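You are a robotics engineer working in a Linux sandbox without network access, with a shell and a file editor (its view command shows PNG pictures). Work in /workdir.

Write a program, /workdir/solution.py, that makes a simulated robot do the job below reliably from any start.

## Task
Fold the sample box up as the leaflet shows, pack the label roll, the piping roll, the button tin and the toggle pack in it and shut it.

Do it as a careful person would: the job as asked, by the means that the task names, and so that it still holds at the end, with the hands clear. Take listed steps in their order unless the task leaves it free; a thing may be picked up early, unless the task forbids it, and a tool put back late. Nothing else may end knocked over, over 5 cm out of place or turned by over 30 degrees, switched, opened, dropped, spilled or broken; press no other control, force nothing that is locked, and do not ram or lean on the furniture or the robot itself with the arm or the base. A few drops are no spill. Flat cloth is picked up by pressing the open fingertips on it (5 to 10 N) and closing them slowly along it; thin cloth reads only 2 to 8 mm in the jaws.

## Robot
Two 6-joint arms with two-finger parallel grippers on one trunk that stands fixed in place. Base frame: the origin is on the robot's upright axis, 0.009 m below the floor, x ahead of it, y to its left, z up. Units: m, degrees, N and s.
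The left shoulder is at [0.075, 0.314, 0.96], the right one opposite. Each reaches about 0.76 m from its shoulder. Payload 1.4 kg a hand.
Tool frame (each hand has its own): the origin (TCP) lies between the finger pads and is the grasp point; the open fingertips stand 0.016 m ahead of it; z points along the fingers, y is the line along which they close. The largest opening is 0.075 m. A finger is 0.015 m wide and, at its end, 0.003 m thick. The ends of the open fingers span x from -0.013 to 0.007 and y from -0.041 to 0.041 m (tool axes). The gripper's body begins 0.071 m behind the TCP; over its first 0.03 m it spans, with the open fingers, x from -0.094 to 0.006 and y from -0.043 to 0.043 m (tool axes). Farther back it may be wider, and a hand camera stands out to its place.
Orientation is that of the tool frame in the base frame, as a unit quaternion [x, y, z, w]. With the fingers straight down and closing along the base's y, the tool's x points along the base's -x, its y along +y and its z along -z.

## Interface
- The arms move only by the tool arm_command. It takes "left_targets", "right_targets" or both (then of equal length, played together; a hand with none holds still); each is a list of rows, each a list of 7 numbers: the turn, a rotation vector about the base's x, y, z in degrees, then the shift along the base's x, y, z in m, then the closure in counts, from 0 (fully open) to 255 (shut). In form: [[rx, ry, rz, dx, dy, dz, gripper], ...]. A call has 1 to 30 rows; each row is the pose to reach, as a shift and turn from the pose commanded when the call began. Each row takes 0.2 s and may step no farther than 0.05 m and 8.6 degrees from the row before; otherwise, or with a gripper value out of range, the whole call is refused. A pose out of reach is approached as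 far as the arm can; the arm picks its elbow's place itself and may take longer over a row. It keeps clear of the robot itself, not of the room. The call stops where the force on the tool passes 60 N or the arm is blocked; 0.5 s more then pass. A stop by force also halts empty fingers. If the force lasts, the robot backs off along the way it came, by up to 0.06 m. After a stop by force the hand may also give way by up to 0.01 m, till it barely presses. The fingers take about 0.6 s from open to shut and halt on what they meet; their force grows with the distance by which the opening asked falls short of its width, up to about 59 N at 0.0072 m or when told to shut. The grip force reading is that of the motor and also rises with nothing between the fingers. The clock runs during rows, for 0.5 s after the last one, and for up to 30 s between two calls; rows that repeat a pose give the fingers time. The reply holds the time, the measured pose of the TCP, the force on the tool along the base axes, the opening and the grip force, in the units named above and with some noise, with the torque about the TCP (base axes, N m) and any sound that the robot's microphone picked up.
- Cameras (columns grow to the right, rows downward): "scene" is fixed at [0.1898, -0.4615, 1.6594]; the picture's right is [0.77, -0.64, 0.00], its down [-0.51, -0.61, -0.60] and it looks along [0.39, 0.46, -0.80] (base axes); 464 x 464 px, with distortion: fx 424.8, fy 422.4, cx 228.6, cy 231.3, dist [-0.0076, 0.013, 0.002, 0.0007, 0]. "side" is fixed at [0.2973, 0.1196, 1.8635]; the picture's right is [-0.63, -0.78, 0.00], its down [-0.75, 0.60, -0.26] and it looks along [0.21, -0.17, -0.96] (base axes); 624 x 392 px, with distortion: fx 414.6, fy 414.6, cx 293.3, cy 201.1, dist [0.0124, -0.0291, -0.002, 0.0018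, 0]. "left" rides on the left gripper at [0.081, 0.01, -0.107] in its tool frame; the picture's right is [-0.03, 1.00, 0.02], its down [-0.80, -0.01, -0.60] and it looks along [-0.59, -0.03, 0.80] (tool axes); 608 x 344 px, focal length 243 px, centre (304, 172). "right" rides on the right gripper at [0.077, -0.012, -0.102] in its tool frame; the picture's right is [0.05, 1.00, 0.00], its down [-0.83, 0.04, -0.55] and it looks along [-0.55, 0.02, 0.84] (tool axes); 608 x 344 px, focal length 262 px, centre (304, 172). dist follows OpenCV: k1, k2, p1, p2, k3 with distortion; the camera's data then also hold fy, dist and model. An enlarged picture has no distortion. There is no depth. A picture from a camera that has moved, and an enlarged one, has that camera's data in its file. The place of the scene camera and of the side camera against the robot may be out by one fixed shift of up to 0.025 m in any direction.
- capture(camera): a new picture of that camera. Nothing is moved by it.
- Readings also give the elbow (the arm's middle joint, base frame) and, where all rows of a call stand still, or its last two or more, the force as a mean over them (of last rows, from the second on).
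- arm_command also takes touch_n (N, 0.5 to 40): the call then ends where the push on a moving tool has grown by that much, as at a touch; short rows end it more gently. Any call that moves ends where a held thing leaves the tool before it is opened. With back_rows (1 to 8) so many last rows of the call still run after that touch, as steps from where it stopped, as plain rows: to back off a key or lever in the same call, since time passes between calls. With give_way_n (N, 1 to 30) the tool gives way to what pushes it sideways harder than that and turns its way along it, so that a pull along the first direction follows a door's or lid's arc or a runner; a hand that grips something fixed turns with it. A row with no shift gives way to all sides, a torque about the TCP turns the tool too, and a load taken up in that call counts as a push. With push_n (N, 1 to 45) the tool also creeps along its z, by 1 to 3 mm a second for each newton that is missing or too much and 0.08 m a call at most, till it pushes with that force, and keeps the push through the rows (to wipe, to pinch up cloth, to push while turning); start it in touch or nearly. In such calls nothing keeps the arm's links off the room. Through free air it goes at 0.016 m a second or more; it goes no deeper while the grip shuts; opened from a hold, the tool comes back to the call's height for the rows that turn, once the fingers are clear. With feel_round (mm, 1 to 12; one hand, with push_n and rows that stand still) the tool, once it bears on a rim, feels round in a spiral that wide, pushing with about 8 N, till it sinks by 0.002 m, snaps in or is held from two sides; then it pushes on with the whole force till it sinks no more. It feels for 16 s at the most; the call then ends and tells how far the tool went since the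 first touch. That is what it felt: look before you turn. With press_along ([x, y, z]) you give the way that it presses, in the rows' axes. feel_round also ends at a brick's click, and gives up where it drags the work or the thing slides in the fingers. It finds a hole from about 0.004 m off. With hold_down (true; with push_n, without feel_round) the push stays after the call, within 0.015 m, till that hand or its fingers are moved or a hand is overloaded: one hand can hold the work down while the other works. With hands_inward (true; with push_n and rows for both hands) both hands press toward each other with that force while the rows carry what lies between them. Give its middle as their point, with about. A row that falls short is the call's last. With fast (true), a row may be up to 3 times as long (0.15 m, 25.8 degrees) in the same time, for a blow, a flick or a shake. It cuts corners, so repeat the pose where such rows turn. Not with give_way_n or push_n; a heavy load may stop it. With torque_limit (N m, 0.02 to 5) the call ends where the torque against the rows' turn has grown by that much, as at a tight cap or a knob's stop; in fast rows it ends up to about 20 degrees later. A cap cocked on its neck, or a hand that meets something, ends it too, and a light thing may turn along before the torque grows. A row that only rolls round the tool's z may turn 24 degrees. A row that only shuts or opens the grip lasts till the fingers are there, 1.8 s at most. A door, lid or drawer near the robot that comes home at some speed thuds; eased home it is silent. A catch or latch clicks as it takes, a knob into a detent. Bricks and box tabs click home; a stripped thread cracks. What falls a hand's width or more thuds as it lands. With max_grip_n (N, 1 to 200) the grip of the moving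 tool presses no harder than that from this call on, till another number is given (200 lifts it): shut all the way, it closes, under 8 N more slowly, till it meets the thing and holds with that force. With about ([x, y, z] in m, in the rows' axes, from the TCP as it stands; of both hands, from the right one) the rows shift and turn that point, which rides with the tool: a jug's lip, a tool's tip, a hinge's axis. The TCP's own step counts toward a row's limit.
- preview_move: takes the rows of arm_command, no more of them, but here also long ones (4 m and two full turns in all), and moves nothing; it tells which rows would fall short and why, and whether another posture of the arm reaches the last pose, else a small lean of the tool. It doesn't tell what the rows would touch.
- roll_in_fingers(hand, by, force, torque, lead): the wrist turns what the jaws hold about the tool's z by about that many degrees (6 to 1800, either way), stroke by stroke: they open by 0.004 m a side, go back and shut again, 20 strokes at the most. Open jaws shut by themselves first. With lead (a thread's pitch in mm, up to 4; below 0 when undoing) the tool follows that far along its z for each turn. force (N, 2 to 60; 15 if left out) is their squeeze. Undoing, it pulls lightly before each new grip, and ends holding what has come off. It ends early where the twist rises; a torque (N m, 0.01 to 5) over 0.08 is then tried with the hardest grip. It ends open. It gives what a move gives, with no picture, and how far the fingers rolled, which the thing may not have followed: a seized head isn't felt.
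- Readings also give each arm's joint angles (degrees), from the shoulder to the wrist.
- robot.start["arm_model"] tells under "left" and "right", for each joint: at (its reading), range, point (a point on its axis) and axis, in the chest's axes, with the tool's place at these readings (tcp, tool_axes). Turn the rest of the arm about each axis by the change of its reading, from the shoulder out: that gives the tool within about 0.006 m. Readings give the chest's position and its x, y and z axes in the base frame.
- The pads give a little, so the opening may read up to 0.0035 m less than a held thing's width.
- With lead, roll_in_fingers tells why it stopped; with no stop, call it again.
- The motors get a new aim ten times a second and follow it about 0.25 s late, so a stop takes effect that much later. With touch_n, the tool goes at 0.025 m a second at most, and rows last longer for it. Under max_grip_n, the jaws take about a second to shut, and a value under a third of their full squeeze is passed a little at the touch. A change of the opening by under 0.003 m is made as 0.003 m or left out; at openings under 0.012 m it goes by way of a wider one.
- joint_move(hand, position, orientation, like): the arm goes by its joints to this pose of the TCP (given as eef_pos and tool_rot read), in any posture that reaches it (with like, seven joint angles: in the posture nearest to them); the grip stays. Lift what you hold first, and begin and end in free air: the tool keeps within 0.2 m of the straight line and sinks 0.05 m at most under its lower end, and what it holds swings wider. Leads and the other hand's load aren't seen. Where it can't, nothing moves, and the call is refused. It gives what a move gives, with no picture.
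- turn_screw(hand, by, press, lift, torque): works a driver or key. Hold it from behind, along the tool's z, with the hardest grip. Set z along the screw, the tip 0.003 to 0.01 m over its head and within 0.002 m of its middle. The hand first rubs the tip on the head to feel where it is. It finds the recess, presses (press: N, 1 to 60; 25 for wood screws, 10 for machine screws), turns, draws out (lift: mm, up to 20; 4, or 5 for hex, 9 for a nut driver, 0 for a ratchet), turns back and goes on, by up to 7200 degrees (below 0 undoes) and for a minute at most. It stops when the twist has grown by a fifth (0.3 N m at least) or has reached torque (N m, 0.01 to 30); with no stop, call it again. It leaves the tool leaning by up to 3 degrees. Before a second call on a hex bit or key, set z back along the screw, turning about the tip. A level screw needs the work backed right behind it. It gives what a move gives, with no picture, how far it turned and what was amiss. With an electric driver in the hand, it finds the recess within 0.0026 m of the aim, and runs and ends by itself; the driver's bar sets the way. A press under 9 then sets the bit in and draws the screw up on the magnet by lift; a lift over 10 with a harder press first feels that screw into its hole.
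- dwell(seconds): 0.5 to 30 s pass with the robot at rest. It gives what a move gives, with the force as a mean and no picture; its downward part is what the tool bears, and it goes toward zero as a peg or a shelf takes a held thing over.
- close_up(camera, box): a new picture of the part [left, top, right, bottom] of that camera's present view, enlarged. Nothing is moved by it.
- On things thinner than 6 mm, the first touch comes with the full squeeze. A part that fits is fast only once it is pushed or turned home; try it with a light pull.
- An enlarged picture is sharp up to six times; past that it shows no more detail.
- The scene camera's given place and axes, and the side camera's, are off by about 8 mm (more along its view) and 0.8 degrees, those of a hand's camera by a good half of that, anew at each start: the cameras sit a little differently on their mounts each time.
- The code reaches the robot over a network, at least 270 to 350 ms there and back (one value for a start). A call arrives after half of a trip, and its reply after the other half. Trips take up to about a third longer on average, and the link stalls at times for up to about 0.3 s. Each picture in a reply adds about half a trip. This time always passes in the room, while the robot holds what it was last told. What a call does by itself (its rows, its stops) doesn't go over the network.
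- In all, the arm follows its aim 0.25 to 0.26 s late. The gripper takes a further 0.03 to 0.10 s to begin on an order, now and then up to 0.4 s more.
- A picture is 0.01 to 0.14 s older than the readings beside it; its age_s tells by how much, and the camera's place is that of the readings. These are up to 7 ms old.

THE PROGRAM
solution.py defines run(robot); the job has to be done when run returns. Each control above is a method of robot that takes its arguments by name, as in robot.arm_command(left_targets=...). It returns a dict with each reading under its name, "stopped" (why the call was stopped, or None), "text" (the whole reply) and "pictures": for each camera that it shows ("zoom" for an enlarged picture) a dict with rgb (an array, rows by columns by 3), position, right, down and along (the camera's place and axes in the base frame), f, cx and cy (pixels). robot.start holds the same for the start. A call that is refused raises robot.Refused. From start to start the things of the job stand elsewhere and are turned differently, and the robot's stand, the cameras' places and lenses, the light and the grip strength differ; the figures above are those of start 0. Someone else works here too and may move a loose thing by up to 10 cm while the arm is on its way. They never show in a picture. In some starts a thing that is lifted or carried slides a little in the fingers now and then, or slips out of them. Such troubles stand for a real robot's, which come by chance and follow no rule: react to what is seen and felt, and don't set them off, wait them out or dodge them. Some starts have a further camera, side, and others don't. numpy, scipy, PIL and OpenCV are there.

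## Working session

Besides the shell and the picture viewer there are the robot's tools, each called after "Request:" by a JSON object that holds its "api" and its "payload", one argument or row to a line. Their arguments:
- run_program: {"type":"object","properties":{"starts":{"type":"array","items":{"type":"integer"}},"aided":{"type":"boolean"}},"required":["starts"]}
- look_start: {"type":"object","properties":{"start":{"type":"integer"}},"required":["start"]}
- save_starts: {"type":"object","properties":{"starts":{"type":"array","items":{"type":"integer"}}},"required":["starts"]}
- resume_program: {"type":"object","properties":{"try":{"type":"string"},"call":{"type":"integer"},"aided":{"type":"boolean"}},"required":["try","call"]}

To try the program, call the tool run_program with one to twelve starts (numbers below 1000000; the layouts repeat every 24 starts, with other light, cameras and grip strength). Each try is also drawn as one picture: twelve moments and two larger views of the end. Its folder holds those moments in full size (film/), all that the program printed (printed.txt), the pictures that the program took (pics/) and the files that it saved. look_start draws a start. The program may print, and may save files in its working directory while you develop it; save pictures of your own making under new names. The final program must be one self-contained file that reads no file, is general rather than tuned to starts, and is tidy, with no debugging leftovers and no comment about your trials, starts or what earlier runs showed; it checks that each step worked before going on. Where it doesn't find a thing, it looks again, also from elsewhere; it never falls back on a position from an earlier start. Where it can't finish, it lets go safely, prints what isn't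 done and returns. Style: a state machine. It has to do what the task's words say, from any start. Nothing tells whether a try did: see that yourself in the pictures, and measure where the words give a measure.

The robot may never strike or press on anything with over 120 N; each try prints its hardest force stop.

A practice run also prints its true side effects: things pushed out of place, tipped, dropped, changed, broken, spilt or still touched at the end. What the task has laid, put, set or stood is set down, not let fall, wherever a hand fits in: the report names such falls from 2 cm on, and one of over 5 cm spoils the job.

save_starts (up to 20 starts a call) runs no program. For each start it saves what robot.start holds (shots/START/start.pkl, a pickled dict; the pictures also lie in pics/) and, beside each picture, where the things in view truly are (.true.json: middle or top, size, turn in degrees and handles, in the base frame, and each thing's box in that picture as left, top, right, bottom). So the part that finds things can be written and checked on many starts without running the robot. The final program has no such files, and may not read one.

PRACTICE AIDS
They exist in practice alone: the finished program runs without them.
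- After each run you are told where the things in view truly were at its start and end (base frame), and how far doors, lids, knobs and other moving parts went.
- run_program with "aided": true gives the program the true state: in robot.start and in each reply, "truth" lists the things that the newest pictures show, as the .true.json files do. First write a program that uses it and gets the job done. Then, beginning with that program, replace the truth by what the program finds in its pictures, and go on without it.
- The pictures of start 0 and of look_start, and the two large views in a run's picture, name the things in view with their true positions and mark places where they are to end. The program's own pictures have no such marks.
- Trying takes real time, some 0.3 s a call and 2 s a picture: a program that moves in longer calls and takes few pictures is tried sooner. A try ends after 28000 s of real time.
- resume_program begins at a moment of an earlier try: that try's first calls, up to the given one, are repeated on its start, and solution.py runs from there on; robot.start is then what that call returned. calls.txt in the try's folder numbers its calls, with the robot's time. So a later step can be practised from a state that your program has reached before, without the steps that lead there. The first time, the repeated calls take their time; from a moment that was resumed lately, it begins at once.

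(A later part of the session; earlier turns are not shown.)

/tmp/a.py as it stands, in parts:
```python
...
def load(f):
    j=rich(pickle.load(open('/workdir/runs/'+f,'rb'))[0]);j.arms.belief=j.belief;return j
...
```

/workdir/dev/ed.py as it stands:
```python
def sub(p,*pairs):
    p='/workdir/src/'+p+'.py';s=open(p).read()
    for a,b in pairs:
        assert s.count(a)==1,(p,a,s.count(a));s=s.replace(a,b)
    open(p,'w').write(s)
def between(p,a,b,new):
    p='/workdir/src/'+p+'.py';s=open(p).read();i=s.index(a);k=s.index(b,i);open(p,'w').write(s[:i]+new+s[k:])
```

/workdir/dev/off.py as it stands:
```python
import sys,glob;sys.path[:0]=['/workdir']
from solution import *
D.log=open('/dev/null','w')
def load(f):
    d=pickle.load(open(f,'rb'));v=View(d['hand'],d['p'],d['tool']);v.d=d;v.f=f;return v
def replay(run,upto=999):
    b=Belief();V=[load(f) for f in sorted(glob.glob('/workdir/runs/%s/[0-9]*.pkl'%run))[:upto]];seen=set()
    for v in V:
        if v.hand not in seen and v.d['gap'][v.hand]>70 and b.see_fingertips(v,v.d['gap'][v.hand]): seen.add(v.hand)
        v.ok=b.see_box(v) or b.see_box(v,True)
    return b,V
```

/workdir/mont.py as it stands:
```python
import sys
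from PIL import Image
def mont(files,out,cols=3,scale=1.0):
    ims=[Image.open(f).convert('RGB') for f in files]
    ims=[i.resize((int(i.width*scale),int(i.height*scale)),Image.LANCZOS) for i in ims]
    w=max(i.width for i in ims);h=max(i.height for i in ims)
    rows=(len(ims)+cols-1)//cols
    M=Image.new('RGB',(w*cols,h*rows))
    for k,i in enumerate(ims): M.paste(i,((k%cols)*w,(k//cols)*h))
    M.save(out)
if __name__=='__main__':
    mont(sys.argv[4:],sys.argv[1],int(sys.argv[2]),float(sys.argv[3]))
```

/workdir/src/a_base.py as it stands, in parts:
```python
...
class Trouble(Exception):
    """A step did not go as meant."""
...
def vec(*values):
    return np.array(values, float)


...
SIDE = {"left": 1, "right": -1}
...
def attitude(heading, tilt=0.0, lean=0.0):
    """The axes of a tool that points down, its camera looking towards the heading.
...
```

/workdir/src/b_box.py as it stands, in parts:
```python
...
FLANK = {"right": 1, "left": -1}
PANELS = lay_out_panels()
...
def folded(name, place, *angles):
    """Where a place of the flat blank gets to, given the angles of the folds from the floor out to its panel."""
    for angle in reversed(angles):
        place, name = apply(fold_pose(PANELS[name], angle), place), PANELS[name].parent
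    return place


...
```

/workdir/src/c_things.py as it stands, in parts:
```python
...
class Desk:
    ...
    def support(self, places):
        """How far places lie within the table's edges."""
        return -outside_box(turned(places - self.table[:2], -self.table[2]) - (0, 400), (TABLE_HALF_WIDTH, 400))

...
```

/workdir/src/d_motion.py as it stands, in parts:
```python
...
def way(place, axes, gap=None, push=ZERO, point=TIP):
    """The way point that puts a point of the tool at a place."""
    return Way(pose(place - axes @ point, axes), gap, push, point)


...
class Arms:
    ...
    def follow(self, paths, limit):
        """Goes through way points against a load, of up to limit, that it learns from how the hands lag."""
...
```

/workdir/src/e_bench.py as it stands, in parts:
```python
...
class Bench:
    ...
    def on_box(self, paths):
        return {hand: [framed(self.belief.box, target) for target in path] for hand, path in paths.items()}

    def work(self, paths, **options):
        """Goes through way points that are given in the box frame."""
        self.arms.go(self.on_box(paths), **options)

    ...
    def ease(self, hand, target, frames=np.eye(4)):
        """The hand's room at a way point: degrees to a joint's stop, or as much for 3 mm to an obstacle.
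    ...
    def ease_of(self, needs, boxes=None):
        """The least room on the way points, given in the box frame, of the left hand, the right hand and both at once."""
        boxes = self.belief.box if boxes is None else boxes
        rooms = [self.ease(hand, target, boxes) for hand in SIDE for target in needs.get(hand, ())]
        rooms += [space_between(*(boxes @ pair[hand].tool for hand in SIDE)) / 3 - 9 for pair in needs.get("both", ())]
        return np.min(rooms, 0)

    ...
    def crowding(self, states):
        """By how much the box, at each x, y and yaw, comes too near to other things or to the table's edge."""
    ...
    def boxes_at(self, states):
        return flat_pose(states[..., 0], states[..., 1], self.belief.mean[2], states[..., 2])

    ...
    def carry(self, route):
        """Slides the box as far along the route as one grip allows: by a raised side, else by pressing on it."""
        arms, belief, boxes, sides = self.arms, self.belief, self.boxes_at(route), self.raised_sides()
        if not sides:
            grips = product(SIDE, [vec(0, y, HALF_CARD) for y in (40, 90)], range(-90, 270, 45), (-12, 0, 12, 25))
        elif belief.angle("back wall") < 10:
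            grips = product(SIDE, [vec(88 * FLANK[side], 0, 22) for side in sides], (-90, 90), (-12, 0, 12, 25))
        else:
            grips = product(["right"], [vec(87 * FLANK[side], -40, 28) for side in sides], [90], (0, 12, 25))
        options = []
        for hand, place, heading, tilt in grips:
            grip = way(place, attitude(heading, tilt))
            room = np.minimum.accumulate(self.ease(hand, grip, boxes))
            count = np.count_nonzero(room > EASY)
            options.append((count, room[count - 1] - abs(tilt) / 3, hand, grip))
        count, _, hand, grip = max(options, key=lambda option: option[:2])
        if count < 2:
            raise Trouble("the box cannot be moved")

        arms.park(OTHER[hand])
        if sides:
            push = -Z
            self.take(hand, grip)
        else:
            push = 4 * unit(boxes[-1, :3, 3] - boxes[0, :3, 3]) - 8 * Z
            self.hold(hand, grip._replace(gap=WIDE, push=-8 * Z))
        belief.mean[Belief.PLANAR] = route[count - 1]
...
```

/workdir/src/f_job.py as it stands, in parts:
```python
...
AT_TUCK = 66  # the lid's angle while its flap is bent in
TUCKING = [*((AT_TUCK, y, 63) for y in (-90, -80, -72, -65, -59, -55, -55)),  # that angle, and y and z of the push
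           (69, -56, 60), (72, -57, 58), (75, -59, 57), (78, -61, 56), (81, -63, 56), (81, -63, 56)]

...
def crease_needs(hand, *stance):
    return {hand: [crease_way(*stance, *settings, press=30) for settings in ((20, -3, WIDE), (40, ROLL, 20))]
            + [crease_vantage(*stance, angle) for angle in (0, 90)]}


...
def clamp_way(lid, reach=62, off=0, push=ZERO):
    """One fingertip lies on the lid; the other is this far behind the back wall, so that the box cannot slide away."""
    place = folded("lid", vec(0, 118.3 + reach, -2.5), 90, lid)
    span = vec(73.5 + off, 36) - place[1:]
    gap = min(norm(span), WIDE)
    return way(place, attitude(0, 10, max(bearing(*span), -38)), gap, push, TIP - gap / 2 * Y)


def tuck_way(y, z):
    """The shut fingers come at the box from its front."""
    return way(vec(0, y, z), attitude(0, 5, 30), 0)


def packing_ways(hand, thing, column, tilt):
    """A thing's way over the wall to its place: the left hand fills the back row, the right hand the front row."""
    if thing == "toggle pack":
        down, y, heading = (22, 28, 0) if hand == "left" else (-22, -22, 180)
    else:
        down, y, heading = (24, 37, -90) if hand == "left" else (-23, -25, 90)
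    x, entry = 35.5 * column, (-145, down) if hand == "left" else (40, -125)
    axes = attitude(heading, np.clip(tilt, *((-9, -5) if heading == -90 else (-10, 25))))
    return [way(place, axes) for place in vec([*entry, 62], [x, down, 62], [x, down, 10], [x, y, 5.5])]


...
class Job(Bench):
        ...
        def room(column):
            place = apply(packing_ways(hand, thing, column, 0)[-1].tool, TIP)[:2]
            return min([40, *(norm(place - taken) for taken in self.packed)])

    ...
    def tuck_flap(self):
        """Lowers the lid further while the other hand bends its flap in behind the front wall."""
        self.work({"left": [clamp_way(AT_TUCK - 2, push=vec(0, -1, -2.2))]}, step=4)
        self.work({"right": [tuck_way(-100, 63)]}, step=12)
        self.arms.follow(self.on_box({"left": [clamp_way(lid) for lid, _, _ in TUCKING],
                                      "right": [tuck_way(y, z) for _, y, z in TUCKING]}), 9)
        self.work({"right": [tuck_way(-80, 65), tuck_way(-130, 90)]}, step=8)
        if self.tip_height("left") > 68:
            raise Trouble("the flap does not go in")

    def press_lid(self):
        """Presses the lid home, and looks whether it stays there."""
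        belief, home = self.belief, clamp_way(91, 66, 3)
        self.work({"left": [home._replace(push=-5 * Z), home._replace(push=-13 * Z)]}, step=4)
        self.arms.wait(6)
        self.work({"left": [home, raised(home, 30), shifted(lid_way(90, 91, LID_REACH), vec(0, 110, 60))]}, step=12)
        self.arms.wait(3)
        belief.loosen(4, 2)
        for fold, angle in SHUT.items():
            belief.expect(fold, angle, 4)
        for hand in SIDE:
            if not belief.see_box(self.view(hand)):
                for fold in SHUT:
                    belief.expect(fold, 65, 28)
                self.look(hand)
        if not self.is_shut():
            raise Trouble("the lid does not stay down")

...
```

```bash
cd /workdir && for s in 7 9 10; do echo "-- $s"; grep -n "tuck_flap\|press_lid" runs/102_start$s/log.txt | tail -12 | cut -c1-170; done; ls runs/103_start1 | grep -v "pkl\|png\|state"; ls runs/103_start1/film
```

```text
-- 7
664:568 tuck_flap:5 l[-2 18 70] g70/1 F[-1 -3 -2] r[ -2 -56  74] g0/42 F[ 0  1 -1] | lbe=89 l=76
665:569 tuck_flap:5 l[-3 17 69] g70/0 F[ 0 -3 -2] r[  0 -57  65] g0/41 F[ 0  2 -1] | f=94
666:570 tuck_flap:5 l[-3 13 66] g70/1 F[ 0 -4 -2] r[  0 -59  62] g0/41 F[0 1 0] | bw=88 f=95
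667:571 tuck_flap:5 l[-2 12 64] g67/0 F[ 0 -4 -3] r[  1 -61  60] g0/41 F[0 1 0] | l=78
668:572 tuck_flap:5 l[-1 10 62] g67/0 F[ 0 -4 -3] r[  1 -63  59] g0/41 F[0 1 0] | bw=90 l=79
669:573 tuck_flap:5 l[ 0  9 60] g67/0 F[ 1 -4 -3] r[  1 -63  59] g0/41 F[0 2 0] | l=81
670:574 tuck_flap:5 l[ 0 10 60] g67/1 F[ 1 -4 -3] r[  0 -63  59] g0/41 F[0 2 0] | 
671:575 tuck_flap:7 r[   0 -126   84] g0/41 | box[383 -59 735  -1   0]
673:577 press_lid:3 l[ 3  1 49] g73/2 F[  0   0 -13] | bw=88 f=84 l=95 box[387 -68 735  -1   0]
674:578 press_lid:4 | 
675:579 press_lid:5 | 
676:580 press_lid:6 | 
-- 9
617:525 tuck_flap:5 l[-1 20 71] g69/0 r[  0 -56  71] g0/40 F[ 0  3 -2] | f=92 box[395 -38 750   2   0]
618:526 tuck_flap:5 l[-1 18 68] g69/0 F[ 0 -1  0] r[ -1 -57  65] g0/40 F[ 0  2 -1] | l=78
619:527 tuck_flap:5 l[-1 16 65] g69/0 F[ 0 -1 -1] r[ -1 -58  61] g0/40 F[0 2 0] | bw=87
620:528 tuck_flap:5 l[ 1 12 64] g69/0 F[ 0 -2 -1] r[  1 -61  61] g0/40 F[0 2 0] | f=95 box[397 -40 750   1   0]
621:529 tuck_flap:5 l[ 1 12 61] g66/0 F[ 0 -2 -1] r[  1 -62  61] g0/40 F[0 2 0] | f=93 l=83
622:530 tuck_flap:5 l[ 1 11 60] g66/0 F[ 0 -2 -1] r[  0 -63  59] g0/40 F[0 2 0] | bw=88
623:531 tuck_flap:5 l[ 1 11 60] g66/0 F[ 0 -2 -1] r[  0 -63  59] g0/40 F[0 2 0] | 
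624:532 tuck_flap:7 r[  -1 -125   84] g0/40 | box[397 -45 750   1   0]
626:534 press_lid:3 l[ 1  2 50] g72/1 F[  0   0 -13] | f=86 l=94 box[400 -53 750   0   0]
627:535 press_lid:4 | 
628:536 press_lid:5 | 
629:537 press_lid:6 | 
-- 10
616:524 tuck_flap:5 l[-2 20 71] g69/1 F[-1  0  1] r[  1 -55  75] g0/40 F[ 0  2 -2] | l=78
617:525 tuck_flap:5 l[-2 18 68] g69/1 F[ 0 -1  1] r[  0 -57  70] g0/40 F[ 0  2 -2] | 
618:526 tuck_flap:5 l[-2 17 68] g69/0 F[ 0 -2  0] r[  0 -57  69] g0/40 F[ 0  3 -3] | 
619:527 tuck_flap:5 l[ 0 11 69] g69/0 F[ 0 -3 -1] r[ -1 -66  51] g0/40 F[ 0  3 -4] | bw=90 f=92 l=72
620:528 tuck_flap:5 l[ 3  6 66] g66/1 F[ 1 -4 -2] r[ -1 -62  54] g0/40 F[ 0  4 -3] | f=108 l=75 box[400 -61 732  -4   0]
621:529 tuck_flap:5 l[ 4  6 64] g66/0 F[ 1 -4 -3] r[ -1 -64  54] g0/40 F[ 0  3 -1] | f=106 l=77
622:530 tuck_flap:5 l[ 4  7 63] g66/1 F[ 1 -3 -3] r[  0 -64  57] g0/40 F[0 2 0] | bw=89 f=104 l=80
623:531 tuck_flap:7 r[   1 -126   83] g0/40 | bw=87 f=92 l=85
625:533 press_lid:3 l[-2  7 49] g72/1 F[  0   0 -13] | bw=90 f=88 l=92 rbe=91
626:534 press_lid:4 | 
627:535 press_lid:5 | bw=87
628:536 press_lid:6 | 
calls.txt
film
log.txt
pics
printed.txt
solution.py
00_0s.png
01_59s.png
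02_123s.png
03_196s.png
04_312s.png
05_432s.png
06_677s.png
07_884s.png
08_1089s.png
09_1340s.png
10_1567s.png
11_1886s.png
```

```bash
cd /workdir; sed -n 654,850p runs/103_start1/log.txt | grep "tuck_flap:6\|press_lid\|f=" | cut -c1-150 | head -50; python3 mont.py v/a.png 2 1 runs/103_start1/536.png runs/103_start1/558.png runs/103_start1/559.png runs/103_start8/574.png
```

```text
587 lower_lid:5 | f=68 l=81 box[406 -42 744  -4   0]
588 lower_lid:5 | f=57 l=85 box[405 -36 744  -4   0]
589 lower_lid:5 | f=52
590 lower_lid:5 l[ 2  1 98] g74/0 F[ 0  1 -4] | f=44 l=87 box[406 -34 744  -4   0]
591 lower_lid:5 l[ 4  2 97] g74/0 F[ 0  1 -6] | f=40 box[406 -32 744  -4   0]
592 lower_lid:5 l[ 3  3 96] g74/0 F[ 0  2 -7] | f=34
593 lower_lid:5 l[ 3  3 94] g74/0 F[  1   2 -10] | f=29 l=89
594 lower_lid:6 l[ 3  3 96] g74/0 F[ 0  0 -3] | f=31 box[406 -30 744  -4   0]
597 tuck_flap:2 l[ 6  4 97] g68/0 F[ 0 -1 -2] | f=38 box[416  -3 744  -6   0]
600 tuck_flap:4 l[ 7  3 95] g69/0 F[ 0  2 -6] r[ -1 -81  63] g0/44 | f=27
602 tuck_flap:4 l[ 6  4 94] g69/0 F[-1  3 -8] r[  0 -65  62] g0/44 F[ 0  0 -1] | f=25
604 tuck_flap:4 l[ 6  4 94] g69/0 F[ 0  3 -8] r[  0 -54  64] g0/43 F[0 0 0] | f=23
605 tuck_flap:4 l[ 6  4 94] g69/0 F[ 0  3 -8] r[  1 -56  63] g0/44 F[0 0 0] | f=19
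608 tuck_flap:4 l[ 7  1 85] g69/0 F[ 0  2 -9] r[ -2 -59  57] g0/44 F[ 0  0 -1] | f=17
609 tuck_flap:4 l[ 7  2 80] g66/0 F[ 0  1 -9] r[  0 -61  54] g0/44 F[ 0  0 -1] | f=15
611 tuck_flap:4 l[ 7  1 77] g66/0 F[ 0  0 -9] r[  1 -63  57] g0/44 | f=11 l=91
612 tuck_flap:6 r[   4 -131   92] g0/44 | f=7
613 press_lid:3 l[ 6 -6 64] g72/0 F[  0   0 -13] | box[418   5 744  -5   0]
614 press_lid:4 | f=6
615 press_lid:5 | bw=61 f=26 l=59 box[413  14 744  -5   0]
616 press_lid:6 | 
650 lower_lid:5 l[ 1  3 96] g74/0 F[ 0  1 -2] | f=19
651 lower_lid:5 l[ 1  3 96] g74/0 F[ 1  1 -4] | f=15
652 lower_lid:5 l[ 5  7 93] g74/0 F[ 1  2 -6] | f=11 box[424  56 744 -10   0]
653 lower_lid:5 l[ 5  7 92] g74/0 F[ 1  2 -8] | f=6 l=91
655 lower_lid:7 | f=9 rw=93
657 tuck_flap:2 l[ 3  2 94] g68/0 F[ 0 -1 -2] | f=12 box[438  83 744 -12   0]
659 tuck_flap:4 l[ 3  1 95] g69/0 F[ 0  1 -4] r[  0 -90  63] g0/44 | f=7
669 tuck_flap:4 l[ 4 -1 81] g67/0 F[ 0  3 -8] r[  0 -60  56] g0/44 F[0 0 0] | f=5 box[439  88 744 -12   0]
672 tuck_flap:6 r[   1 -130   91] g0/44 | 
673 press_lid:3 l[ 5 -6 64] g72/0 F[  0   0 -13] | f=2
674 press_lid:4 | f=-3 box[443  95 744 -11   0]
675 press_lid:5 | bw=64 f=18 l=59 box[442  99 744 -10   0]
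676 press_lid:6 | 
723 tuck_flap:4 l[ 3 15 87] g68/0 F[ 1 -3 -8] r[  0 -63  61] g0/44 F[0 0 0] | f=22
724 tuck_flap:4 l[ 3 15 87] g68/0 F[ 2 -3 -8] r[  0 -63  59] g0/44 F[0 1 0] | f=26
727 tuck_flap:4 l[ 3 13 84] g68/0 F[ 2 -4 -8] r[  0 -65  55] g0/44 F[ 0  4 -1] | f=18 l=68 box[440  84 747 -11   2]
728 tuck_flap:4 l[ 3 11 80] g68/0 F[ 2 -4 -8] r[  1 -66  57] g0/43 F[ 0  6 -2] | f=2 l=70
729 tuck_flap:4 l[ 4  7 77] g68/0 F[ 2 -4 -8] r[  2 -41  63] g0/44 F[ 0  8 -3] | bw=84 f=-52 box[441  84 744 -11   0]
730 tuck_flap:4 l[ 4  5 75] g68/0 F[ 2 -3 -8] r[  0 -54  58] g0/44 F[ 0  3 -1] | f=-44 l=73
731 tuck_flap:4 l[ 4  6 74] g68/0 F[ 2 -3 -8] r[ -1 -61  56] g0/44 F[0 1 0] | f=-36
732 tuck_flap:6 r[   2 -131   91] g0/44 | f=-7
733 press_lid:3 l[ 4  2 60] g73/0 F[  0   0 -13] | bw=87 l=92 box[441  85 753 -11   7]
734 press_lid:4 | 
735 press_lid:5 | bw=52 l=55 box[442  87 744 -11   0]
736 press_lid:6 | 
```

View /workdir/v/a.png

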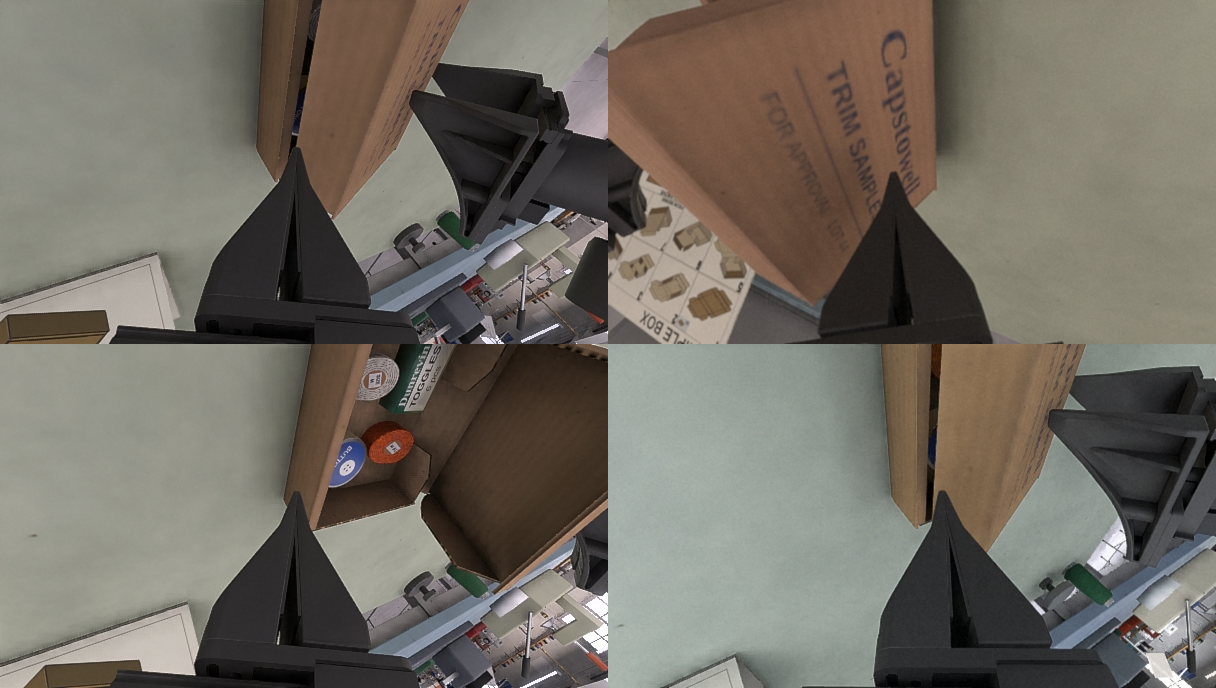

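```bash
cd /workdir && M=34 ./rg 103 1 559 588; python3 - <<'E'
import pickle
for f in ('103_start1/559','103_start8/596'):
    d=pickle.load(open('/workdir/runs/%s.pkl'%f,'rb'))
    print(f,d['box'])
    for k in ('lid','flap','back wall','left wing','right wing','label roll','piping roll','button tin','toggle pack'):
        t=d['truth'].get(k); print(' ',k,{a:b for a,b in t.items() if a not in('name','box','axis','pivot','handles')} if k in('flap',) else {a:t[a] for a in t if a in('now','size','top') or (a=='centre' and 'now' not in t)})
E
```

```text
559 SEE r q0.99 m[-1 3 0] e[-8 1 1 1] rfe-5 lfe-6
567 let_go:17 | lbe=88
569 SEE l q1.00 m[1 0 0] e[-9 1 1 1] rbe+8 lfe-5 lbe+6
572 SEE r q0.98 m[0 -1 0] e[-8 1 1 0] ls-3 lfe-6 lbe+6
573 BRING True [394. -60. -2.] r[38,38,39] l[50,44,31] all 32 crowd 0
575 SEE r q1.00 m[0 1 0] e[-8 1 1 0] rs+4 ls-3 lfe-6
578 SEE l q1.00 m[0 1 0] e[-9 0 2 0] rs+4 ls-3 lfe-6 lbe+6
581 push_lid:9 | bw=57 l=59
582 push_lid:9 | bw=64
583 push_lid:9 | bw=65 l=60 box[406 -66 744 -4 0]
584 push_lid:9 | lw=91 box[411 -76 744 -7 0]
585 push_lid:9 l[-5 -6 91] g0/44 F[0 -4 -4] | bw=84 l=68 box[400 -69 744 -1 0]
586 lower_lid:3 | bw=86 l=80 box[405 -45 744 -4 0]
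587 lower_lid:5 | f=68 l=81 box[406 -42 744 -4 0]
588 lower_lid:5 | f=57 l=85 box[405 -36 744 -4 0]

103_start1/559 [402.66666667 -61.33333333 744.          -2.62097751]
  lid {'now': 55.6}
  flap {'centre': [0.404, -0.022, 0.908], 'moves': 'turns', 'now': 72.4, 'shut_open': [90.0, 0.0]}
  back wall {'now': 52.5}
  left wing {'now': 92.8}
  right wing {'now': 95.9}
  label roll {'centre': [0.368, -0.087, 0.756]}
  piping roll {'centre': [0.431, -0.036, 0.755]}
  button tin {'centre': [0.439, -0.094, 0.756], 'size': [0.052, 0.052, 0.02]}
  toggle pack {'centre': [0.367, -0.034, 0.756], 'size': [0.058, 0.039, 0.02]}
103_start8/596 [399.         -59.66666667 738.          -3.15634607]
  lid {'now': 92.1}
  flap {'centre': [0.395, -0.12, 0.768], 'moves': 'turns', 'now': 87.4, 'shut_open': [90.0, 0.0]}
  back wall {'now': 87.3}
  left wing {'now': 99.8}
  right wing {'now': 99.4}
  label roll {'centre': [0.432, -0.027, 0.75]}
  piping roll {'centre': [0.362, -0.081, 0.75]}
  button tin {'centre': [0.431, -0.085, 0.75], 'size': [0.052, 0.052, 0.02]}
  toggle pack {'centre': [0.369, -0.022, 0.749], 'size': [0.063, 0.043, 0.019]}
```

```bash
cd /workdir && ls runs/103_start0 | grep state | tr '\n' ' '; cat /tmp/a.py | head -20; cat dev/dry.py; cat dryall; ./sm 103 | cut -c1-700
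```

```text
state0 state104 state111 state119 state130 state137 state144 state151 state159 state188 state196 state222 state233 state26 state285 state295 state306 state313 state323 state330 state339 state350 state357 state364 state37 state375 state383 state48 state60 state71 state79 state90 state97 import sys;sys.path[:0]=['/workdir']
from solution import *
def load(f):
    j=rich(pickle.load(open('/workdir/runs/'+f,'rb'))[0]);j.arms.belief=j.belief;return j
if __name__=='__main__':
  for f,h,st in(('102_start0/state347','right',('right wing',1,24)),('102_start0/state71','right',('right side',1,16)),('102_start7/state70','right',('left side',1,8))):
    try: j=load(f)
    except Exception as e: print(e);continue
    for tilt in (0,8,16,24):
        w=framed(j.belief.box,crease_way(*st[:2],tilt,8,-3.5,56,36,4));q=joints_for(h,w.tool)
        raw=np.degrees(levers(h,q,w.point)@w.push/JOINT_STIFFNESS);g=giving(h,q,w)
        print(f,tilt,q,raw,g,change_between(w.tool,chain(h,q+g*(1+FLEX))[0]))
# offline dry run of the job from a dumped state with an ideal robot and no vision: python3 dev/dry.py run/stateN [state] [ticks]
import sys;sys.path[:0]=['/workdir/dev']
from off import *
import solution as S
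class Fake:
    Refused=KeyError
    def __init__(s,a): s.a=a;s.T={h:a.read(h) for h in SIDE};s.g={h:75 for h in SIDE};s.rows=0
    def r(s):
        d=dict(text='heard: click, click',stopped=None,clock=s.rows*.2)
        for h in SIDE: d.update({h+'_eef_pos':s.T[h][:3,3]/1000,h+'_tool_rot':Rotation.from_matrix(s.T[h][:3,:3]).as_quat(),h+'_finger_gap':s.g[h]/1000,h+'_finger_force':0})
        return d
    def arm_command(s,**k):
        w=S.where()
        for h in SIDE:
            if h+'_targets' in k: s.T[h]=s.a.aim[h].tool;s.g[h]=max(s.a.aim[h].gap,45 if w[:3] in('pic','put','cre','con') else 10 if w[:10]=='fold_front' else 3);n=len(k[h+'_targets'])
        s.rows+=n+3;return s.r()
    def dwell(s,seconds): s.rows+=5*seconds;return s.r()
_go=Arms.commands_for
HP=np.concatenate([np.linspace(a,b,8) for s_ in(1,-1) for a,b in[((0,41*s_,16),(-55,43*s_,-37)),((-55,43*s_,-37),(-95,45*s_,-55)),((6,41*s_,16),(6,43*s_,-70)),((-95,45*s_,-55),(-95,0,-55)),((-95,45*s_,-55),(-95,45*s_,-110)),((100,22*s_,-95),(0,22*s_,-110)),((100,22*s_,-95),(100,0,-125))]])
CL={}
def cf(s,hand,aims):
    b=s.belief
    if b.angle('back wall')>30:
        w=S.where();P=edge_points(panel_poses(b.box,b.mean[4:]),slice(None));P=np.r_[P[P[:,2]>b.table+55],[[0,0,0]]]
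        for a in aims:
            Q=np.r_[apply(b.true_pose(hand,a.tool),HP*[1,1,1])];d=min(norm(P[:,None]-Q,axis=-1).min(),(norm(P[:,None]-balls_of(hand,a.tool),axis=-1)-BALL_RADII).min())
            CL[hand[0]+':'+w]=min(CL.get(hand[0]+':'+w,99),d)
    return _go(s,hand,aims)
Arms.commands_for=cf
def dry(f,state=None,ticks=80):
    j,st,*_=pickle.load(open('/workdir/runs/'+f,'rb'));j=rich(j);j.__dict__.setdefault('packed',[]);j.__dict__.setdefault('taken_at',{});j.arms.belief=j.belief;j.arms.robot=Fake(j.arms);st=state or st;out=[]
    def look(s,h): s.belief.cov*=.01
    Bench.look=look;Belief.see_box=lambda *a,**k:True;Bench.view=lambda s,h:None;S.sight=lambda b,v,t,p:Sighting(1,p.mean((0,1)),0);Bench.find=lambda s,h,t:s.arms.travel(h,raised(s.grasp_for(h,t)[0],50))
    for i in range(ticks):
        p=j.belief.mean[[0,1,3]].copy()
        try: n=getattr(j,st)()
        except Trouble as e:
            import traceback;out.append('TROUBLE %s %s'%(e,[f'{t.name}:{t.lineno}' for t in traceback.extract_tb(e.__traceback__)[1:-2]]));break
        q=j.belief.mean[[0,1,3]]
        if norm(p-q)>1: out.append('%s%s'%(st[-9:],np.round([*q[:2],wrap(q[2])]).astype(int)))
        st=n
        if st is None: break
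    print(f,*out,st,'t%.0f'%D.clock,*['%s=%.0f'%c for c in CL.items() if c[1]<35 and c[0][2:5] not in('pus','shu','rai')]);return j
if __name__=='__main__':
    D.log=open('/tmp/dry%s.log'%(sys.argv[1][9:] if 'dry' in sys.argv[1] else ''),'w');dry(sys.argv[1],*sys.argv[2:3])
#!/bin/bash
cd /workdir; seq 0 11 | xargs -P2 -I{} sh -c 'python3 dev/dry.py 000_dry/s{} 2>&1 | tail -1' | sed 's/000_dry.//;s/old_sides/S/g;s/fold_ears/E/g;s/old_front/F/g;s/old_wings/W/g;s/fold_flap/L/g;s/aise_back/B/g;s/  */ /g;s/\[ /[/g' | cut -c1-330
[ -n "$1" ] && for s in 0 1 2 3 4 5 6 7 8 9 10 11; do echo $s $(grep -E "BRING True|STROKE" /tmp/dry$s.log | awk '/BRING/{print $(NF-2)"/"$NF} /STROKE/{print substr($3,1,1)":"substr($4,1,1)substr($5,1,1)$(NF-1)}' | uniq); done
103_start0 |survey@0 miss24 |clear_table@26 |sides@71 r:rs16 0 15 30 47 l:ls8 0 14 33 49 |ears@151 stop172 |front@222 stop267 |wings@285 l:rw0 0 16 40 stop317 miss323 66 l:lw8 0 16 41 |flap@364 !(box cannot be moved) !(box cannot be moved) !(box cannot be moved) !(box cannot be moved) t1095
103_start1 |survey@0 |clear_table@26 |sides@62 r:ls8 0 14 32 50 r:rs16 -0 14 34 54 |ears@152 |front@211 stop258 |wings@273 l:rw8 0 l:rw0 14 37 l:lw0 0 18 34 |flap@349 l:f8 -0 15 39 |raise_back@383 miss425 |pack@426 miss452 |shut@505 miss557 !(lid does not stay down) miss596 miss596 miss617 miss618 !(lid does not stay down) miss656 miss656 miss677 miss678 miss678 !(lid does not stay down) miss737 !(lid does not stay down) t1770
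103_start8 |survey@0 miss10 |clear_table@26 |sides@62 l:ls8 0 14 33 50 r:rs16 -0 14 32 53 |ears@143 |front@210 stop255 stop259 stop264 |wings@277 l:rw0 0 18 34 miss319 67 l:lw8 0 14 40 stop357 |flap@363 l:f8 -0 15 39 |raise_back@397 |pack@440 stop510 !(button tin slipped out of fingers) |shut@543 |None@596 t1620
103_start11 |survey@0 |clear_table@26 |sides@71 r:rs8 -0 13 30 48 l:ls8 -0 13 32 56 |ears@160 |front@227 |wings@287 l:rw8 0 16 l:rw0 33 l:lw0 0 18 35 91 miss363 |flap@363 l:f8 -0 15 40 |raise_back@397 miss440 |pack@440 |shut@519 miss532 |None@572 t1566
```

```bash
cd /workdir && cat > /tmp/b.py <<'E'
import sys;sys.path[:0]=['/tmp']
from a import *
j=load('103_start0/state330');print(j.belief.mean[:4],j.belief.table)
opts=list(product(SIDE,['left wing'],(1,-1),(8,0,16,24)))
for u in ([480,20,50],[450,0,30],[420,-30,10],[390,-50,0],[480,60,80],[450,0,-30],[410,30,-90]):
    B=j.boxes_at(vec(*u));print(u,'crowd %.0f'%j.crowding(vec(*u)),[(o[0][0],o[2],o[3],int(j.ease_of(crease_needs(*o),B))) for o in opts if j.ease_of(crease_needs(*o),B)>-8])
j=load('103_start0/state364');print(j.belief.mean[:4])
for hand,side,h in product(SIDE,FLANK,(-90,90)):
    print(hand,side,h,[[int(j.ease(hand,way(vec(88*FLANK[side],y,22),attitude(h,t)),j.belief.box)) for t in(0,12,25,38)] for y in(-40,0,40)])
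print([ (x,y,int(j.desk.support(vec(x,y)))) for x in (250,300,350) for y in (-100,100,300)])
E
python3 /tmp/b.py; M=12 ./rg 103 0 313 324
```

```text
[472.8 -14.1 753.1  53.1] 751.6202629208842
[480, 20, 50] crowd 0 []
[450, 0, 30] crowd 0 []
[420, -30, 10] crowd 0 []
[390, -50, 0] crowd 0 []
[480, 60, 80] crowd 0 []
[450, 0, -30] crowd 0 []
[410, 30, -90] crowd 0 []
[594.5  41.3 752.3  54.8]
left right -90 [[-188, -137, -80, -26], [-150, -99, -43, 11], [-112, -61, 5, 23]]
left right 90 [[-101, -153, -209, -260], [-64, -115, -170, -222], [-41, -78, -132, -183]]
left left -90 [[-163, -110, -51, 9], [-124, -70, 3, 22], [-84, -31, 16, 35]]
left left 90 [[-73, -127, -184, -237], [-61, -88, -145, -197], [-61, -61, -105, -158]]
right right -90 [[-241, -219, -198, -179], [-225, -206, -187, -172], [-210, -194, -179, -167]]
right right 90 [[-206, -226, -251, -279], [-194, -212, -234, -259], [-184, -199, -218, -241]]
right left -90 [[-88, -61, -34, 4], [-68, -43, 0, 7], [-49, -28, 4, 10]]
right left 90 [[-44, -70, -101, -134], [-29, -51, -79, -110], [2, -35, -59, -87]]
[(250, -100, -88), (250, 100, -39), (250, 300, 10), (300, -100, -40), (300, 100, 9), (300, 300, 58), (350, -100, 8), (350, 100, 57), (350, 300, 107)]
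313 SEE l q0.84 m[7 1 0] e[3 12 3 1]
313 STROKE left right wing -1 0 40
315 crease:17 l[44 194 1] g75/0 F[0 0 -4]
316 crease:30 l[45 190 4] g66/12 F[-4 0 -27] | rw=42
317 crease:31 l[46 189 6] g14/0 F[-4 0 -27] | rw=103 box[472 -17 750 52 0] row 19 (left hand): left the tool
320 crease:31 l[43 189 2] g10/0 F[-4 0 -27] | rw=110
322 crease:34 l[-65 192 67] g75/0 | rw=64 box[470 -21 750 51 0]
323 MISS l q0.18 m[0 0 0] e[8 35 3 -2] rw+35
323 SEE l q0.87 m[34 12 0] e[3 10 3 1]
323 STROKE left right wing -1 0 66
```

```bash
cd /workdir && python3 - <<'E'
import sys;sys.path[:0]=['dev']
from ed import *
sub('f_job',
('''(-90, -80, -72, -65, -59, -55, -55)),  # that angle, and y and z of the push
           (69, -56, 60), (72, -57, 58), (75, -59, 57), (78, -61, 56), (81, -63, 56), (81, -63, 56)]''',
'''(-90, -80, -72, -65, -60, -58)),  # that angle, and y and z of the push
           (69, -60, 60), (72, -62, 58), (75, -64, 57), (78, -65, 56), (81, -65, 56), (81, -65, 56)]'''),
('''        self.work({"right": [tuck_way(-80, 65), tuck_way(-130, 90)]}, step=8)
''','''        self.work({"left": [clamp_way(81, push=vec(0, -1, -3.5))]}, rest=3)
        self.work({"right": [tuck_way(-80, 65), tuck_way(-130, 90)]}, step=8)
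'''),
('''        self.work({"left": [home._replace(push=-5 * Z), home._replace(push=-13 * Z)]}, step=4)
''','''        self.arms.follow(self.on_box({"left": [clamp_way(lid, 64) for lid in (84, 87, 90)]}), 9)
        self.work({"left": [home._replace(push=-13 * Z)]})
'''),
('else (-23, -25, 90)','else (-24, -20, 90)'))
sub('e_bench',
('''for side in sides], (-90, 90), (-12, 0, 12, 25))''','''for side in sides], (-90, 90), (-12, 0, 12, 25, 34))'''),
('''            options.append((count, room[count - 1] - abs(tilt) / 3, hand, grip))
        count, _, hand, grip = max(options, key=lambda option: option[:2])
        if count < 2:
            raise Trouble("the box cannot be moved")
''','''            if count > 1:
                options.append(((tilt < 30, count, room[count - 1] - abs(tilt) / 3), count, hand, grip))
        if not options:
            raise Trouble("the box cannot be moved")
        _, count, hand, grip = max(options, key=lambda option: option[0])
'''))
E
./build "resume='103_start1/state513',ticks=3,fails=0" && python3 dev/dry.py 103_start0/state364 2>&1 | tail -2 | cut -c1-400
```

```text
103_start0/state364 fold_flap[394 -39 -12] pack[398   3 -50] shut[453 -36   8] None t414 r:carry:31=-9 l:convey:3=13 l:put:4=16 l:put:10=15 l:pack_thing:11=29 l:pack_thing:14=22 r:put:4=6 r:put:10=5 l:lower_lid:3=-2 l:lower_lid:5=-2 l:lower_lid:6=3 r:tuck_flap:3=11 r:tuck_flap:4=1 r:tuck_flap:7=3
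```

Request:
{"api": "resume_program", "payload": {
  "try": "103_start1",
  "call": 513,
  "aided": true
}}

```text
start 1: the program ran to its end; ended at 1543 s after 50 calls; force stops 0; side effects: none; picture: runs/104_start1/film.png
truly, at the start (base frame, m): sample box middle [0.499, 0.02, 0.744], turned 130.0 degrees; label roll middle [0.508, -0.382, 0.753]; sample box inside top [0.498, 0.019, 0.746], turned 130.0 degrees; piping roll middle [0.294, 0.119, 0.752]; button tin middle [0.308, -0.298, 0.753], turned -124.0 degrees; toggle pack middle [0.474, 0.223, 0.753], turned 146.0 degrees; sample box lid flap middle [0.292, -0.154, 0.744], turned to 0.0 degrees (shut 90.0, open 0.0); sample box left lid wing middle [0.42, -0.177, 0.744], turned to 0.0 degrees (shut 90.0, open 0.0); sample box lid middle [0.358, -0.099, 0.744], turned to 0.0 degrees (shut 90.0, open 0.0); sample box right back ear middle [0.356, 0.043, 0.744], turned to 0.0 degrees (shut 90.0, open 0.0); sample box right lid wing middle [0.291, -0.025, 0.744], turned to 0.0 degrees (shut 90.0, open 0.0); sample box left back ear middle [0.498, -0.125, 0.744], turned to 0.0 degrees (shut 90.0, open 0.0); sample box back wall middle [0.427, -0.041, 0.744], turned to -0.0 degrees (shut 90.0, open 0.0); sample box right side middle [0.428, 0.104, 0.744], turned to 0.0 degrees (shut 90.0, open 0.0); sample box right front ear middle [0.503, 0.167, 0.744], turned to -0.0 degrees (shut 90.0, open 0.0); sample box left side middle [0.57, -0.064, 0.744], turned to 0.0 degrees (shut 90.0, open 0.0)
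truly, at the end (base frame, m): sample box middle [0.403, -0.073, 0.744], turned -3.0 degrees; label roll middle [0.369, -0.098, 0.756]; sample box inside top [0.404, -0.071, 0.746], turned -3.0 degrees; piping roll middle [0.432, -0.048, 0.755]; button tin middle [0.44, -0.11, 0.756], turned -37.0 degrees; toggle pack middle [0.368, -0.049, 0.756], turned 177.0 degrees; sample box lid middle [0.407, 0.011, 0.846], turned to 52.4 degrees (shut 90.0, open 0.0); sample box wall top middle [0.4, -0.142, 0.792], turned to 85.9 degrees (shut 90.0, open 0.0); sample box lid flap middle [0.406, -0.025, 0.911], turned to 72.8 degrees (shut 90.0, open 0.0); sample box front wall middle [0.4, -0.145, 0.768], turned to 89.4 degrees (shut 90.0, open 0.0); sample box inner wall middle [0.401, -0.138, 0.769], turned to 93.2 degrees (shut 90.0, open 0.0); sample box left lid wing middle [0.325, -0.003, 0.844], turned to 92.8 degrees (shut 90.0, open 0.0); sample box right lid wing middle [0.487, -0.011, 0.844], turned to 95.9 degrees (shut 90.0, open 0.0); sample box left front ear middle [0.343, -0.139, 0.768], turned to 89.6 degrees (shut 90.0, open 0.0); sample box right front ear middle [0.457, -0.144, 0.768], turned to 89.6 degrees (shut 90.0, open 0.0); sample box back wall middle [0.407, 0.013, 0.763], turned to 52.0 degrees (shut 90.0, open 0.0)
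truly, parts that move: sample box lid flap turns from 90 (shut) to 0 (open) degrees: 0 at the start, 0 to 123.5 on the way, 72.8 at the end; sample box left lid wing turns from 90 (shut) to 0 (open) degrees: 0 at the start, 0 to 157.7 on the way, 92.8 at the end; sample box lid turns from 90 (shut) to 0 (open) degrees: 0 at the start, -0.2 to 87.5 on the way, 52.4 at the end; sample box right back ear turns from 90 (shut) to 0 (open) degrees: 0 at the start, -16.3 to 154.4 on the way, 89.4 at the end; sample box right lid wing turns from 90 (shut) to 0 (open) degrees: 0 at the start, 0 to 163 on the way, 95.9 at the end; sample box left back ear turns from 90 (shut) to 0 (open) degrees: 0 at the start, -16.5 to 154.1 on the way, 89.4 at the end; sample box back wall turns from 90 (shut) to 0 (open) degrees: -0 at the start, -0.8 to 90.6 on the way, 52 at the end; sample box right side turns from 90 (shut) to 0 (open) degrees: 0 at the start, 0 to 141.9 on the way, 90.4 at the end
```

```bash
cd /workdir; M=26 ./rg 104 1 537 565; tail -2 runs/104_start1/log.txt
```

```text
537 tuck_flap:2 l[-1 19 73] g69/0 F[0 -1 -2] | l=68
539 tuck_flap:4 l[-2 15 74] g69/1 F[0 -1 -2] r[0 -90 62] g0/43 | l=64 box[402 -60 744 0 0]
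541 tuck_flap:4 l[-1 15 75] g69/0 F[0 -1 -2] r[-1 -77 61] g0/44 F[0 0 1] | f=75
542 tuck_flap:4 l[0 17 76] g69/0 F[0 -1 -2] r[-1 -70 62] g0/44 F[0 1 1] | f=86 l=62
543 tuck_flap:4 l[-1 15 76] g69/0 F[0 -1 -2] r[-1 -62 59] g0/44 F[0 2 0] | f=99
544 tuck_flap:4 l[-1 15 76] g69/1 F[1 -2 -3] r[-1 -61 60] g0/44 F[0 2 1] | f=101
545 tuck_flap:4 l[2 12 76] g69/0 F[1 -2 -3] r[1 -61 59] g0/44 F[0 2 2] | f=107 l=60 box[405 -64 744 -1 0]
546 tuck_flap:4 l[3 10 76] g69/0 F[1 -2 -4] r[2 -63 58] g0/43 F[0 2 2] | box[406 -66 744 -2 0]
547 tuck_flap:4 l[4 6 76] g69/0 F[1 -3 -5] r[1 -65 56] g0/44 F[0 2 2] | f=110 box[407 -70 744 -3 0]
548 tuck_flap:4 l[4 4 74] g66/1 F[1 -3 -7] r[1 -67 53] g0/44 F[-1 2 2] | l=63
549 tuck_flap:4 l[5 2 67] g66/0 F[1 -3 -8] r[-3 -66 55] g0/43 F[-1 2 3] | bw=89 f=124 l=73 box[407 -73 744 -3 0]
550 tuck_flap:4 l[5 4 65] g67/2 F[1 -2 -9] r[-3 -66 55] g0/44 F[-1 2 3] | bw=86 l=79
551 tuck_flap:6 l[5 4 64] g66/1 F[0 -1 -4]
552 tuck_flap:7 r[-1 -131 89] g0/44 | f=92 l=81 box[406 -70 744 -3 0]
553 press_lid:3 l[1 6 55] g66/1 F[0 0 -4] | f=90 l=88 box[404 -68 744 -3 0]
554 press_lid:3 l[1 6 55] g66/1 F[0 0 -3]
555 press_lid:3 l[1 6 55] g66/0 F[0 0 -4]
556 press_lid:4 l[1 4 56] g73/1 F[0 0 -13] | bw=87 box[404 -70 744 -3 0]
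558 press_lid:6 | bw=52 f=73 l=52 box[403 -73 744 -3 0]
560 MISS l q0.00 m[0 0 0] e[-9 20 1 2] bw+35 l+42 f+13 lfe-6
561 SEE l q0.71 m[-6 6 0] e[-9 14 1 -1] bw+14 l-12 f+5 lfe-6
562 MISS r q0.51 m[0 0 0] e[-9 14 1 -1] bw+14 l-12 f+5 lfe-6
563 MISS r q0.52 m[0 0 0] e[-9 14 1 -1] bw+13 l+13 f-8 lfe-6
563 SEE r q0.99 m[-4 14 0] e[-7 0 1 0] rfe-5 lfe-6

563 SEE r  q0.99 moved [-4 14  0] err [-7  0  1  0] rfe-5 lfe-6
TROUBLE the lid does not stay down
```

```bash
cd /workdir; cat > dev/inbox.py <<'E'
import sys,glob,pickle,numpy as np
for r in sys.argv[1:]:
    last=None;print(r)
    for f in sorted(glob.glob('/workdir/runs/%s/[0-9]*.pkl'%r))[-32:]:
        d=pickle.load(open(f,'rb'));b=d['box'];o={}
        for k in('label roll','piping roll','button tin','toggle pack'):
            t=d['truth'][k];c=(complex(*t['centre'][:2])*1000-complex(*b[:2]))*np.exp(-1j*np.radians(b[3]))
            if abs(c)<90:o[k[:3]]=(round(c.real),round(c.imag),round(t['centre'][2]*1000-b[2]))
        if o and(last is None or o.keys()!=last.keys() or np.abs(np.array([*o.values()])-[*last.values()]).max()>2): print(' ',f[-7:-4],o,'err',(d['mean'][:2]-b[:2]).round());last=o
E
python3 dev/inbox.py 103_start1 104_start1 103_start8 103_start11 102_start7 102_start9 102_start10 | cut -c1-150; M=16 ./rg 103 1 494 505
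```

```text
103_start1
  507 {'lab': (-34, -26, 12), 'pip': (28, 26, 11), 'but': (37, -34, 12), 'tog': (-37, 23, 12)} err [-8.  1.]
  557 {'lab': (-33, -27, 12), 'pip': (27, 27, 11), 'but': (38, -31, 12), 'tog': (-37, 26, 12)} err [-8.  8.]
  596 {'lab': (-34, -31, 12), 'pip': (28, 26, 11), 'but': (38, -37, 12), 'tog': (-38, 19, 12)} err [-13. -31.]
  617 {'lab': (-35, -32, 12), 'pip': (27, 26, 11), 'but': (38, -37, 12), 'tog': (-39, 16, 12)} err [-14. -38.]
  656 {'lab': (-35, -35, 12), 'pip': (28, 27, 11), 'but': (39, -37, 12), 'tog': (-40, 10, 12)} err [-21. -41.]
  716 {'lab': (-34, -37, 12), 'pip': (28, 26, 11), 'but': (40, -37, 12), 'tog': (-41, 7, 12)} err [-8. 13.]
104_start1
  515 {'lab': (-34, -26, 12), 'pip': (28, 26, 11), 'but': (37, -34, 12), 'tog': (-36, 23, 12)} err [-8.  0.]
103_start8
  464 {'lab': (31, 35, 12)} err [-9.  7.]
  481 {'lab': (31, 35, 12), 'tog': (-31, 26, 11)} err [-0.  5.]
  499 {'lab': (32, 35, 12), 'pip': (-35, -24, 12), 'tog': (-29, 31, 11)} err [4. 4.]
  540 {'lab': (32, 35, 12), 'pip': (-35, -24, 12), 'but': (36, -26, 12), 'tog': (-29, 31, 11)} err [-2.  5.]
  551 {'lab': (32, 35, 12), 'pip': (-35, -23, 12), 'but': (33, -23, 12), 'tog': (-32, 37, 11)} err [-4.  6.]
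103_start11
  464 {'lab': (30, 33, 12)} err [-12.  -2.]
  481 {'lab': (31, 33, 12), 'pip': (-42, 31, 11)} err [-4. -9.]
  499 {'lab': (31, 33, 12), 'pip': (-42, 31, 11), 'but': (-36, -28, 11)} err [-5. -9.]
  516 {'lab': (30, 33, 12), 'pip': (-43, 31, 11), 'but': (-36, -27, 11), 'tog': (29, -25, 11)} err [-2. -8.]
102_start7
  474 {'but': (36, 35, 11)} err [ 7. -0.]
  491 {'but': (36, 35, 11), 'tog': (-37, 25, 11)} err [7. 0.]
  509 {'lab': (-36, -25, 11), 'but': (35, 35, 11), 'tog': (-38, 26, 11)} err [6. 4.]
  526 {'lab': (-36, -25, 11), 'pip': (35, -26, 10), 'but': (34, 35, 11), 'tog': (-39, 25, 11)} err [6. 4.]
102_start9
  431 {'lab': (33, 23, 12)} err [-17.  -6.]
  448 {'lab': (33, 23, 12), 'pip': (-43, 32, 11)} err [-4. -6.]
  466 {'lab': (33, 23, 12), 'pip': (-43, 32, 11), 'but': (-35, -24, 11)} err [-3. -6.]
  483 {'lab': (33, 23, 12), 'pip': (-43, 31, 11), 'but': (-37, -25, 11), 'tog': (38, -26, 13)} err [-4. -9.]
102_start10
  430 {'lab': (32, 34, 11)} err [-9.  5.]
  447 {'lab': (32, 34, 11), 'but': (-35, 33, 11)} err [-5. -0.]
  465 {'lab': (33, 35, 11), 'pip': (-35, -25, 11), 'but': (-35, 32, 11)} err [-3. -1.]
  482 {'lab': (33, 35, 11), 'pip': (-35, -25, 11), 'but': (-35, 32, 11), 'tog': (35, -24, 11)} err [-3. -0.]
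  537 {'lab': (32, 34, 11), 'pip': (-36, -25, 11), 'but': (-36, 31, 11), 'tog': (35, -27, 11)} err [-3. -0.]
497 SEE l q0.97 m[1 2 0] e[-9 1 1 0] rs+5 lfe-6
499 put:4 r[35 -29 5] g51/6 F[0 0 -2]
500 put:6 r[34 -28 2] g62/0 F[0 0 -2]
502 SIGHT button tin 0.66 [416.5 -54.8] [-7.5 3.2]
504 SEE r q0.97 m[0 0 0] e[-8 1 1 0] lfe-6
```

```bash
cd /workdir && cat > /tmp/b.py <<'E'
import sys;sys.path[:0]=['/tmp']
from a import *
print(PANELS['right wing'].outline[:,:2].round().tolist(), PANELS['right back ear'].outline[:,:2].round().tolist(),PANELS['flap'].outline[:,:2].round().tolist())
for lid in (25,40,55,62,70,80):
    row=[]
    for wall in (52,58,65,72,80,85,90):
        P=np.array([folded('right wing',p,wall,lid,93) for p in PANELS['right wing'].outline])[:,1:]
        row.append(round(-cv2.pointPolygonTest(P.astype(np.float32),(69.7,45.),True)))
    print(lid,row)
E
python3 /tmp/b.py
```

```text
[[82.0, 125.0], [91.0, 128.0], [99.0, 133.0], [107.0, 143.0], [121.0, 167.0], [121.0, 229.0], [82.0, 244.0]] [[90.0, 68.0], [132.0, 68.0], [132.0, 102.0], [122.0, 122.0], [90.0, 122.0]] [[77.0, 252.0], [66.0, 290.0], [-66.0, 290.0], [-77.0, 252.0]]
25 [20, 16, 12, 9, 7, 7, 7]
40 [14, 10, 7, 5, 5, 6, 7]
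55 [6, 4, 1, 1, 2, 4, 6]
62 [2, 0, -1, -1, 1, 3, 6]
70 [-2, -3, -4, -3, 0, 2, 5]
80 [-7, -8, -8, -6, -1, 2, 5]
```

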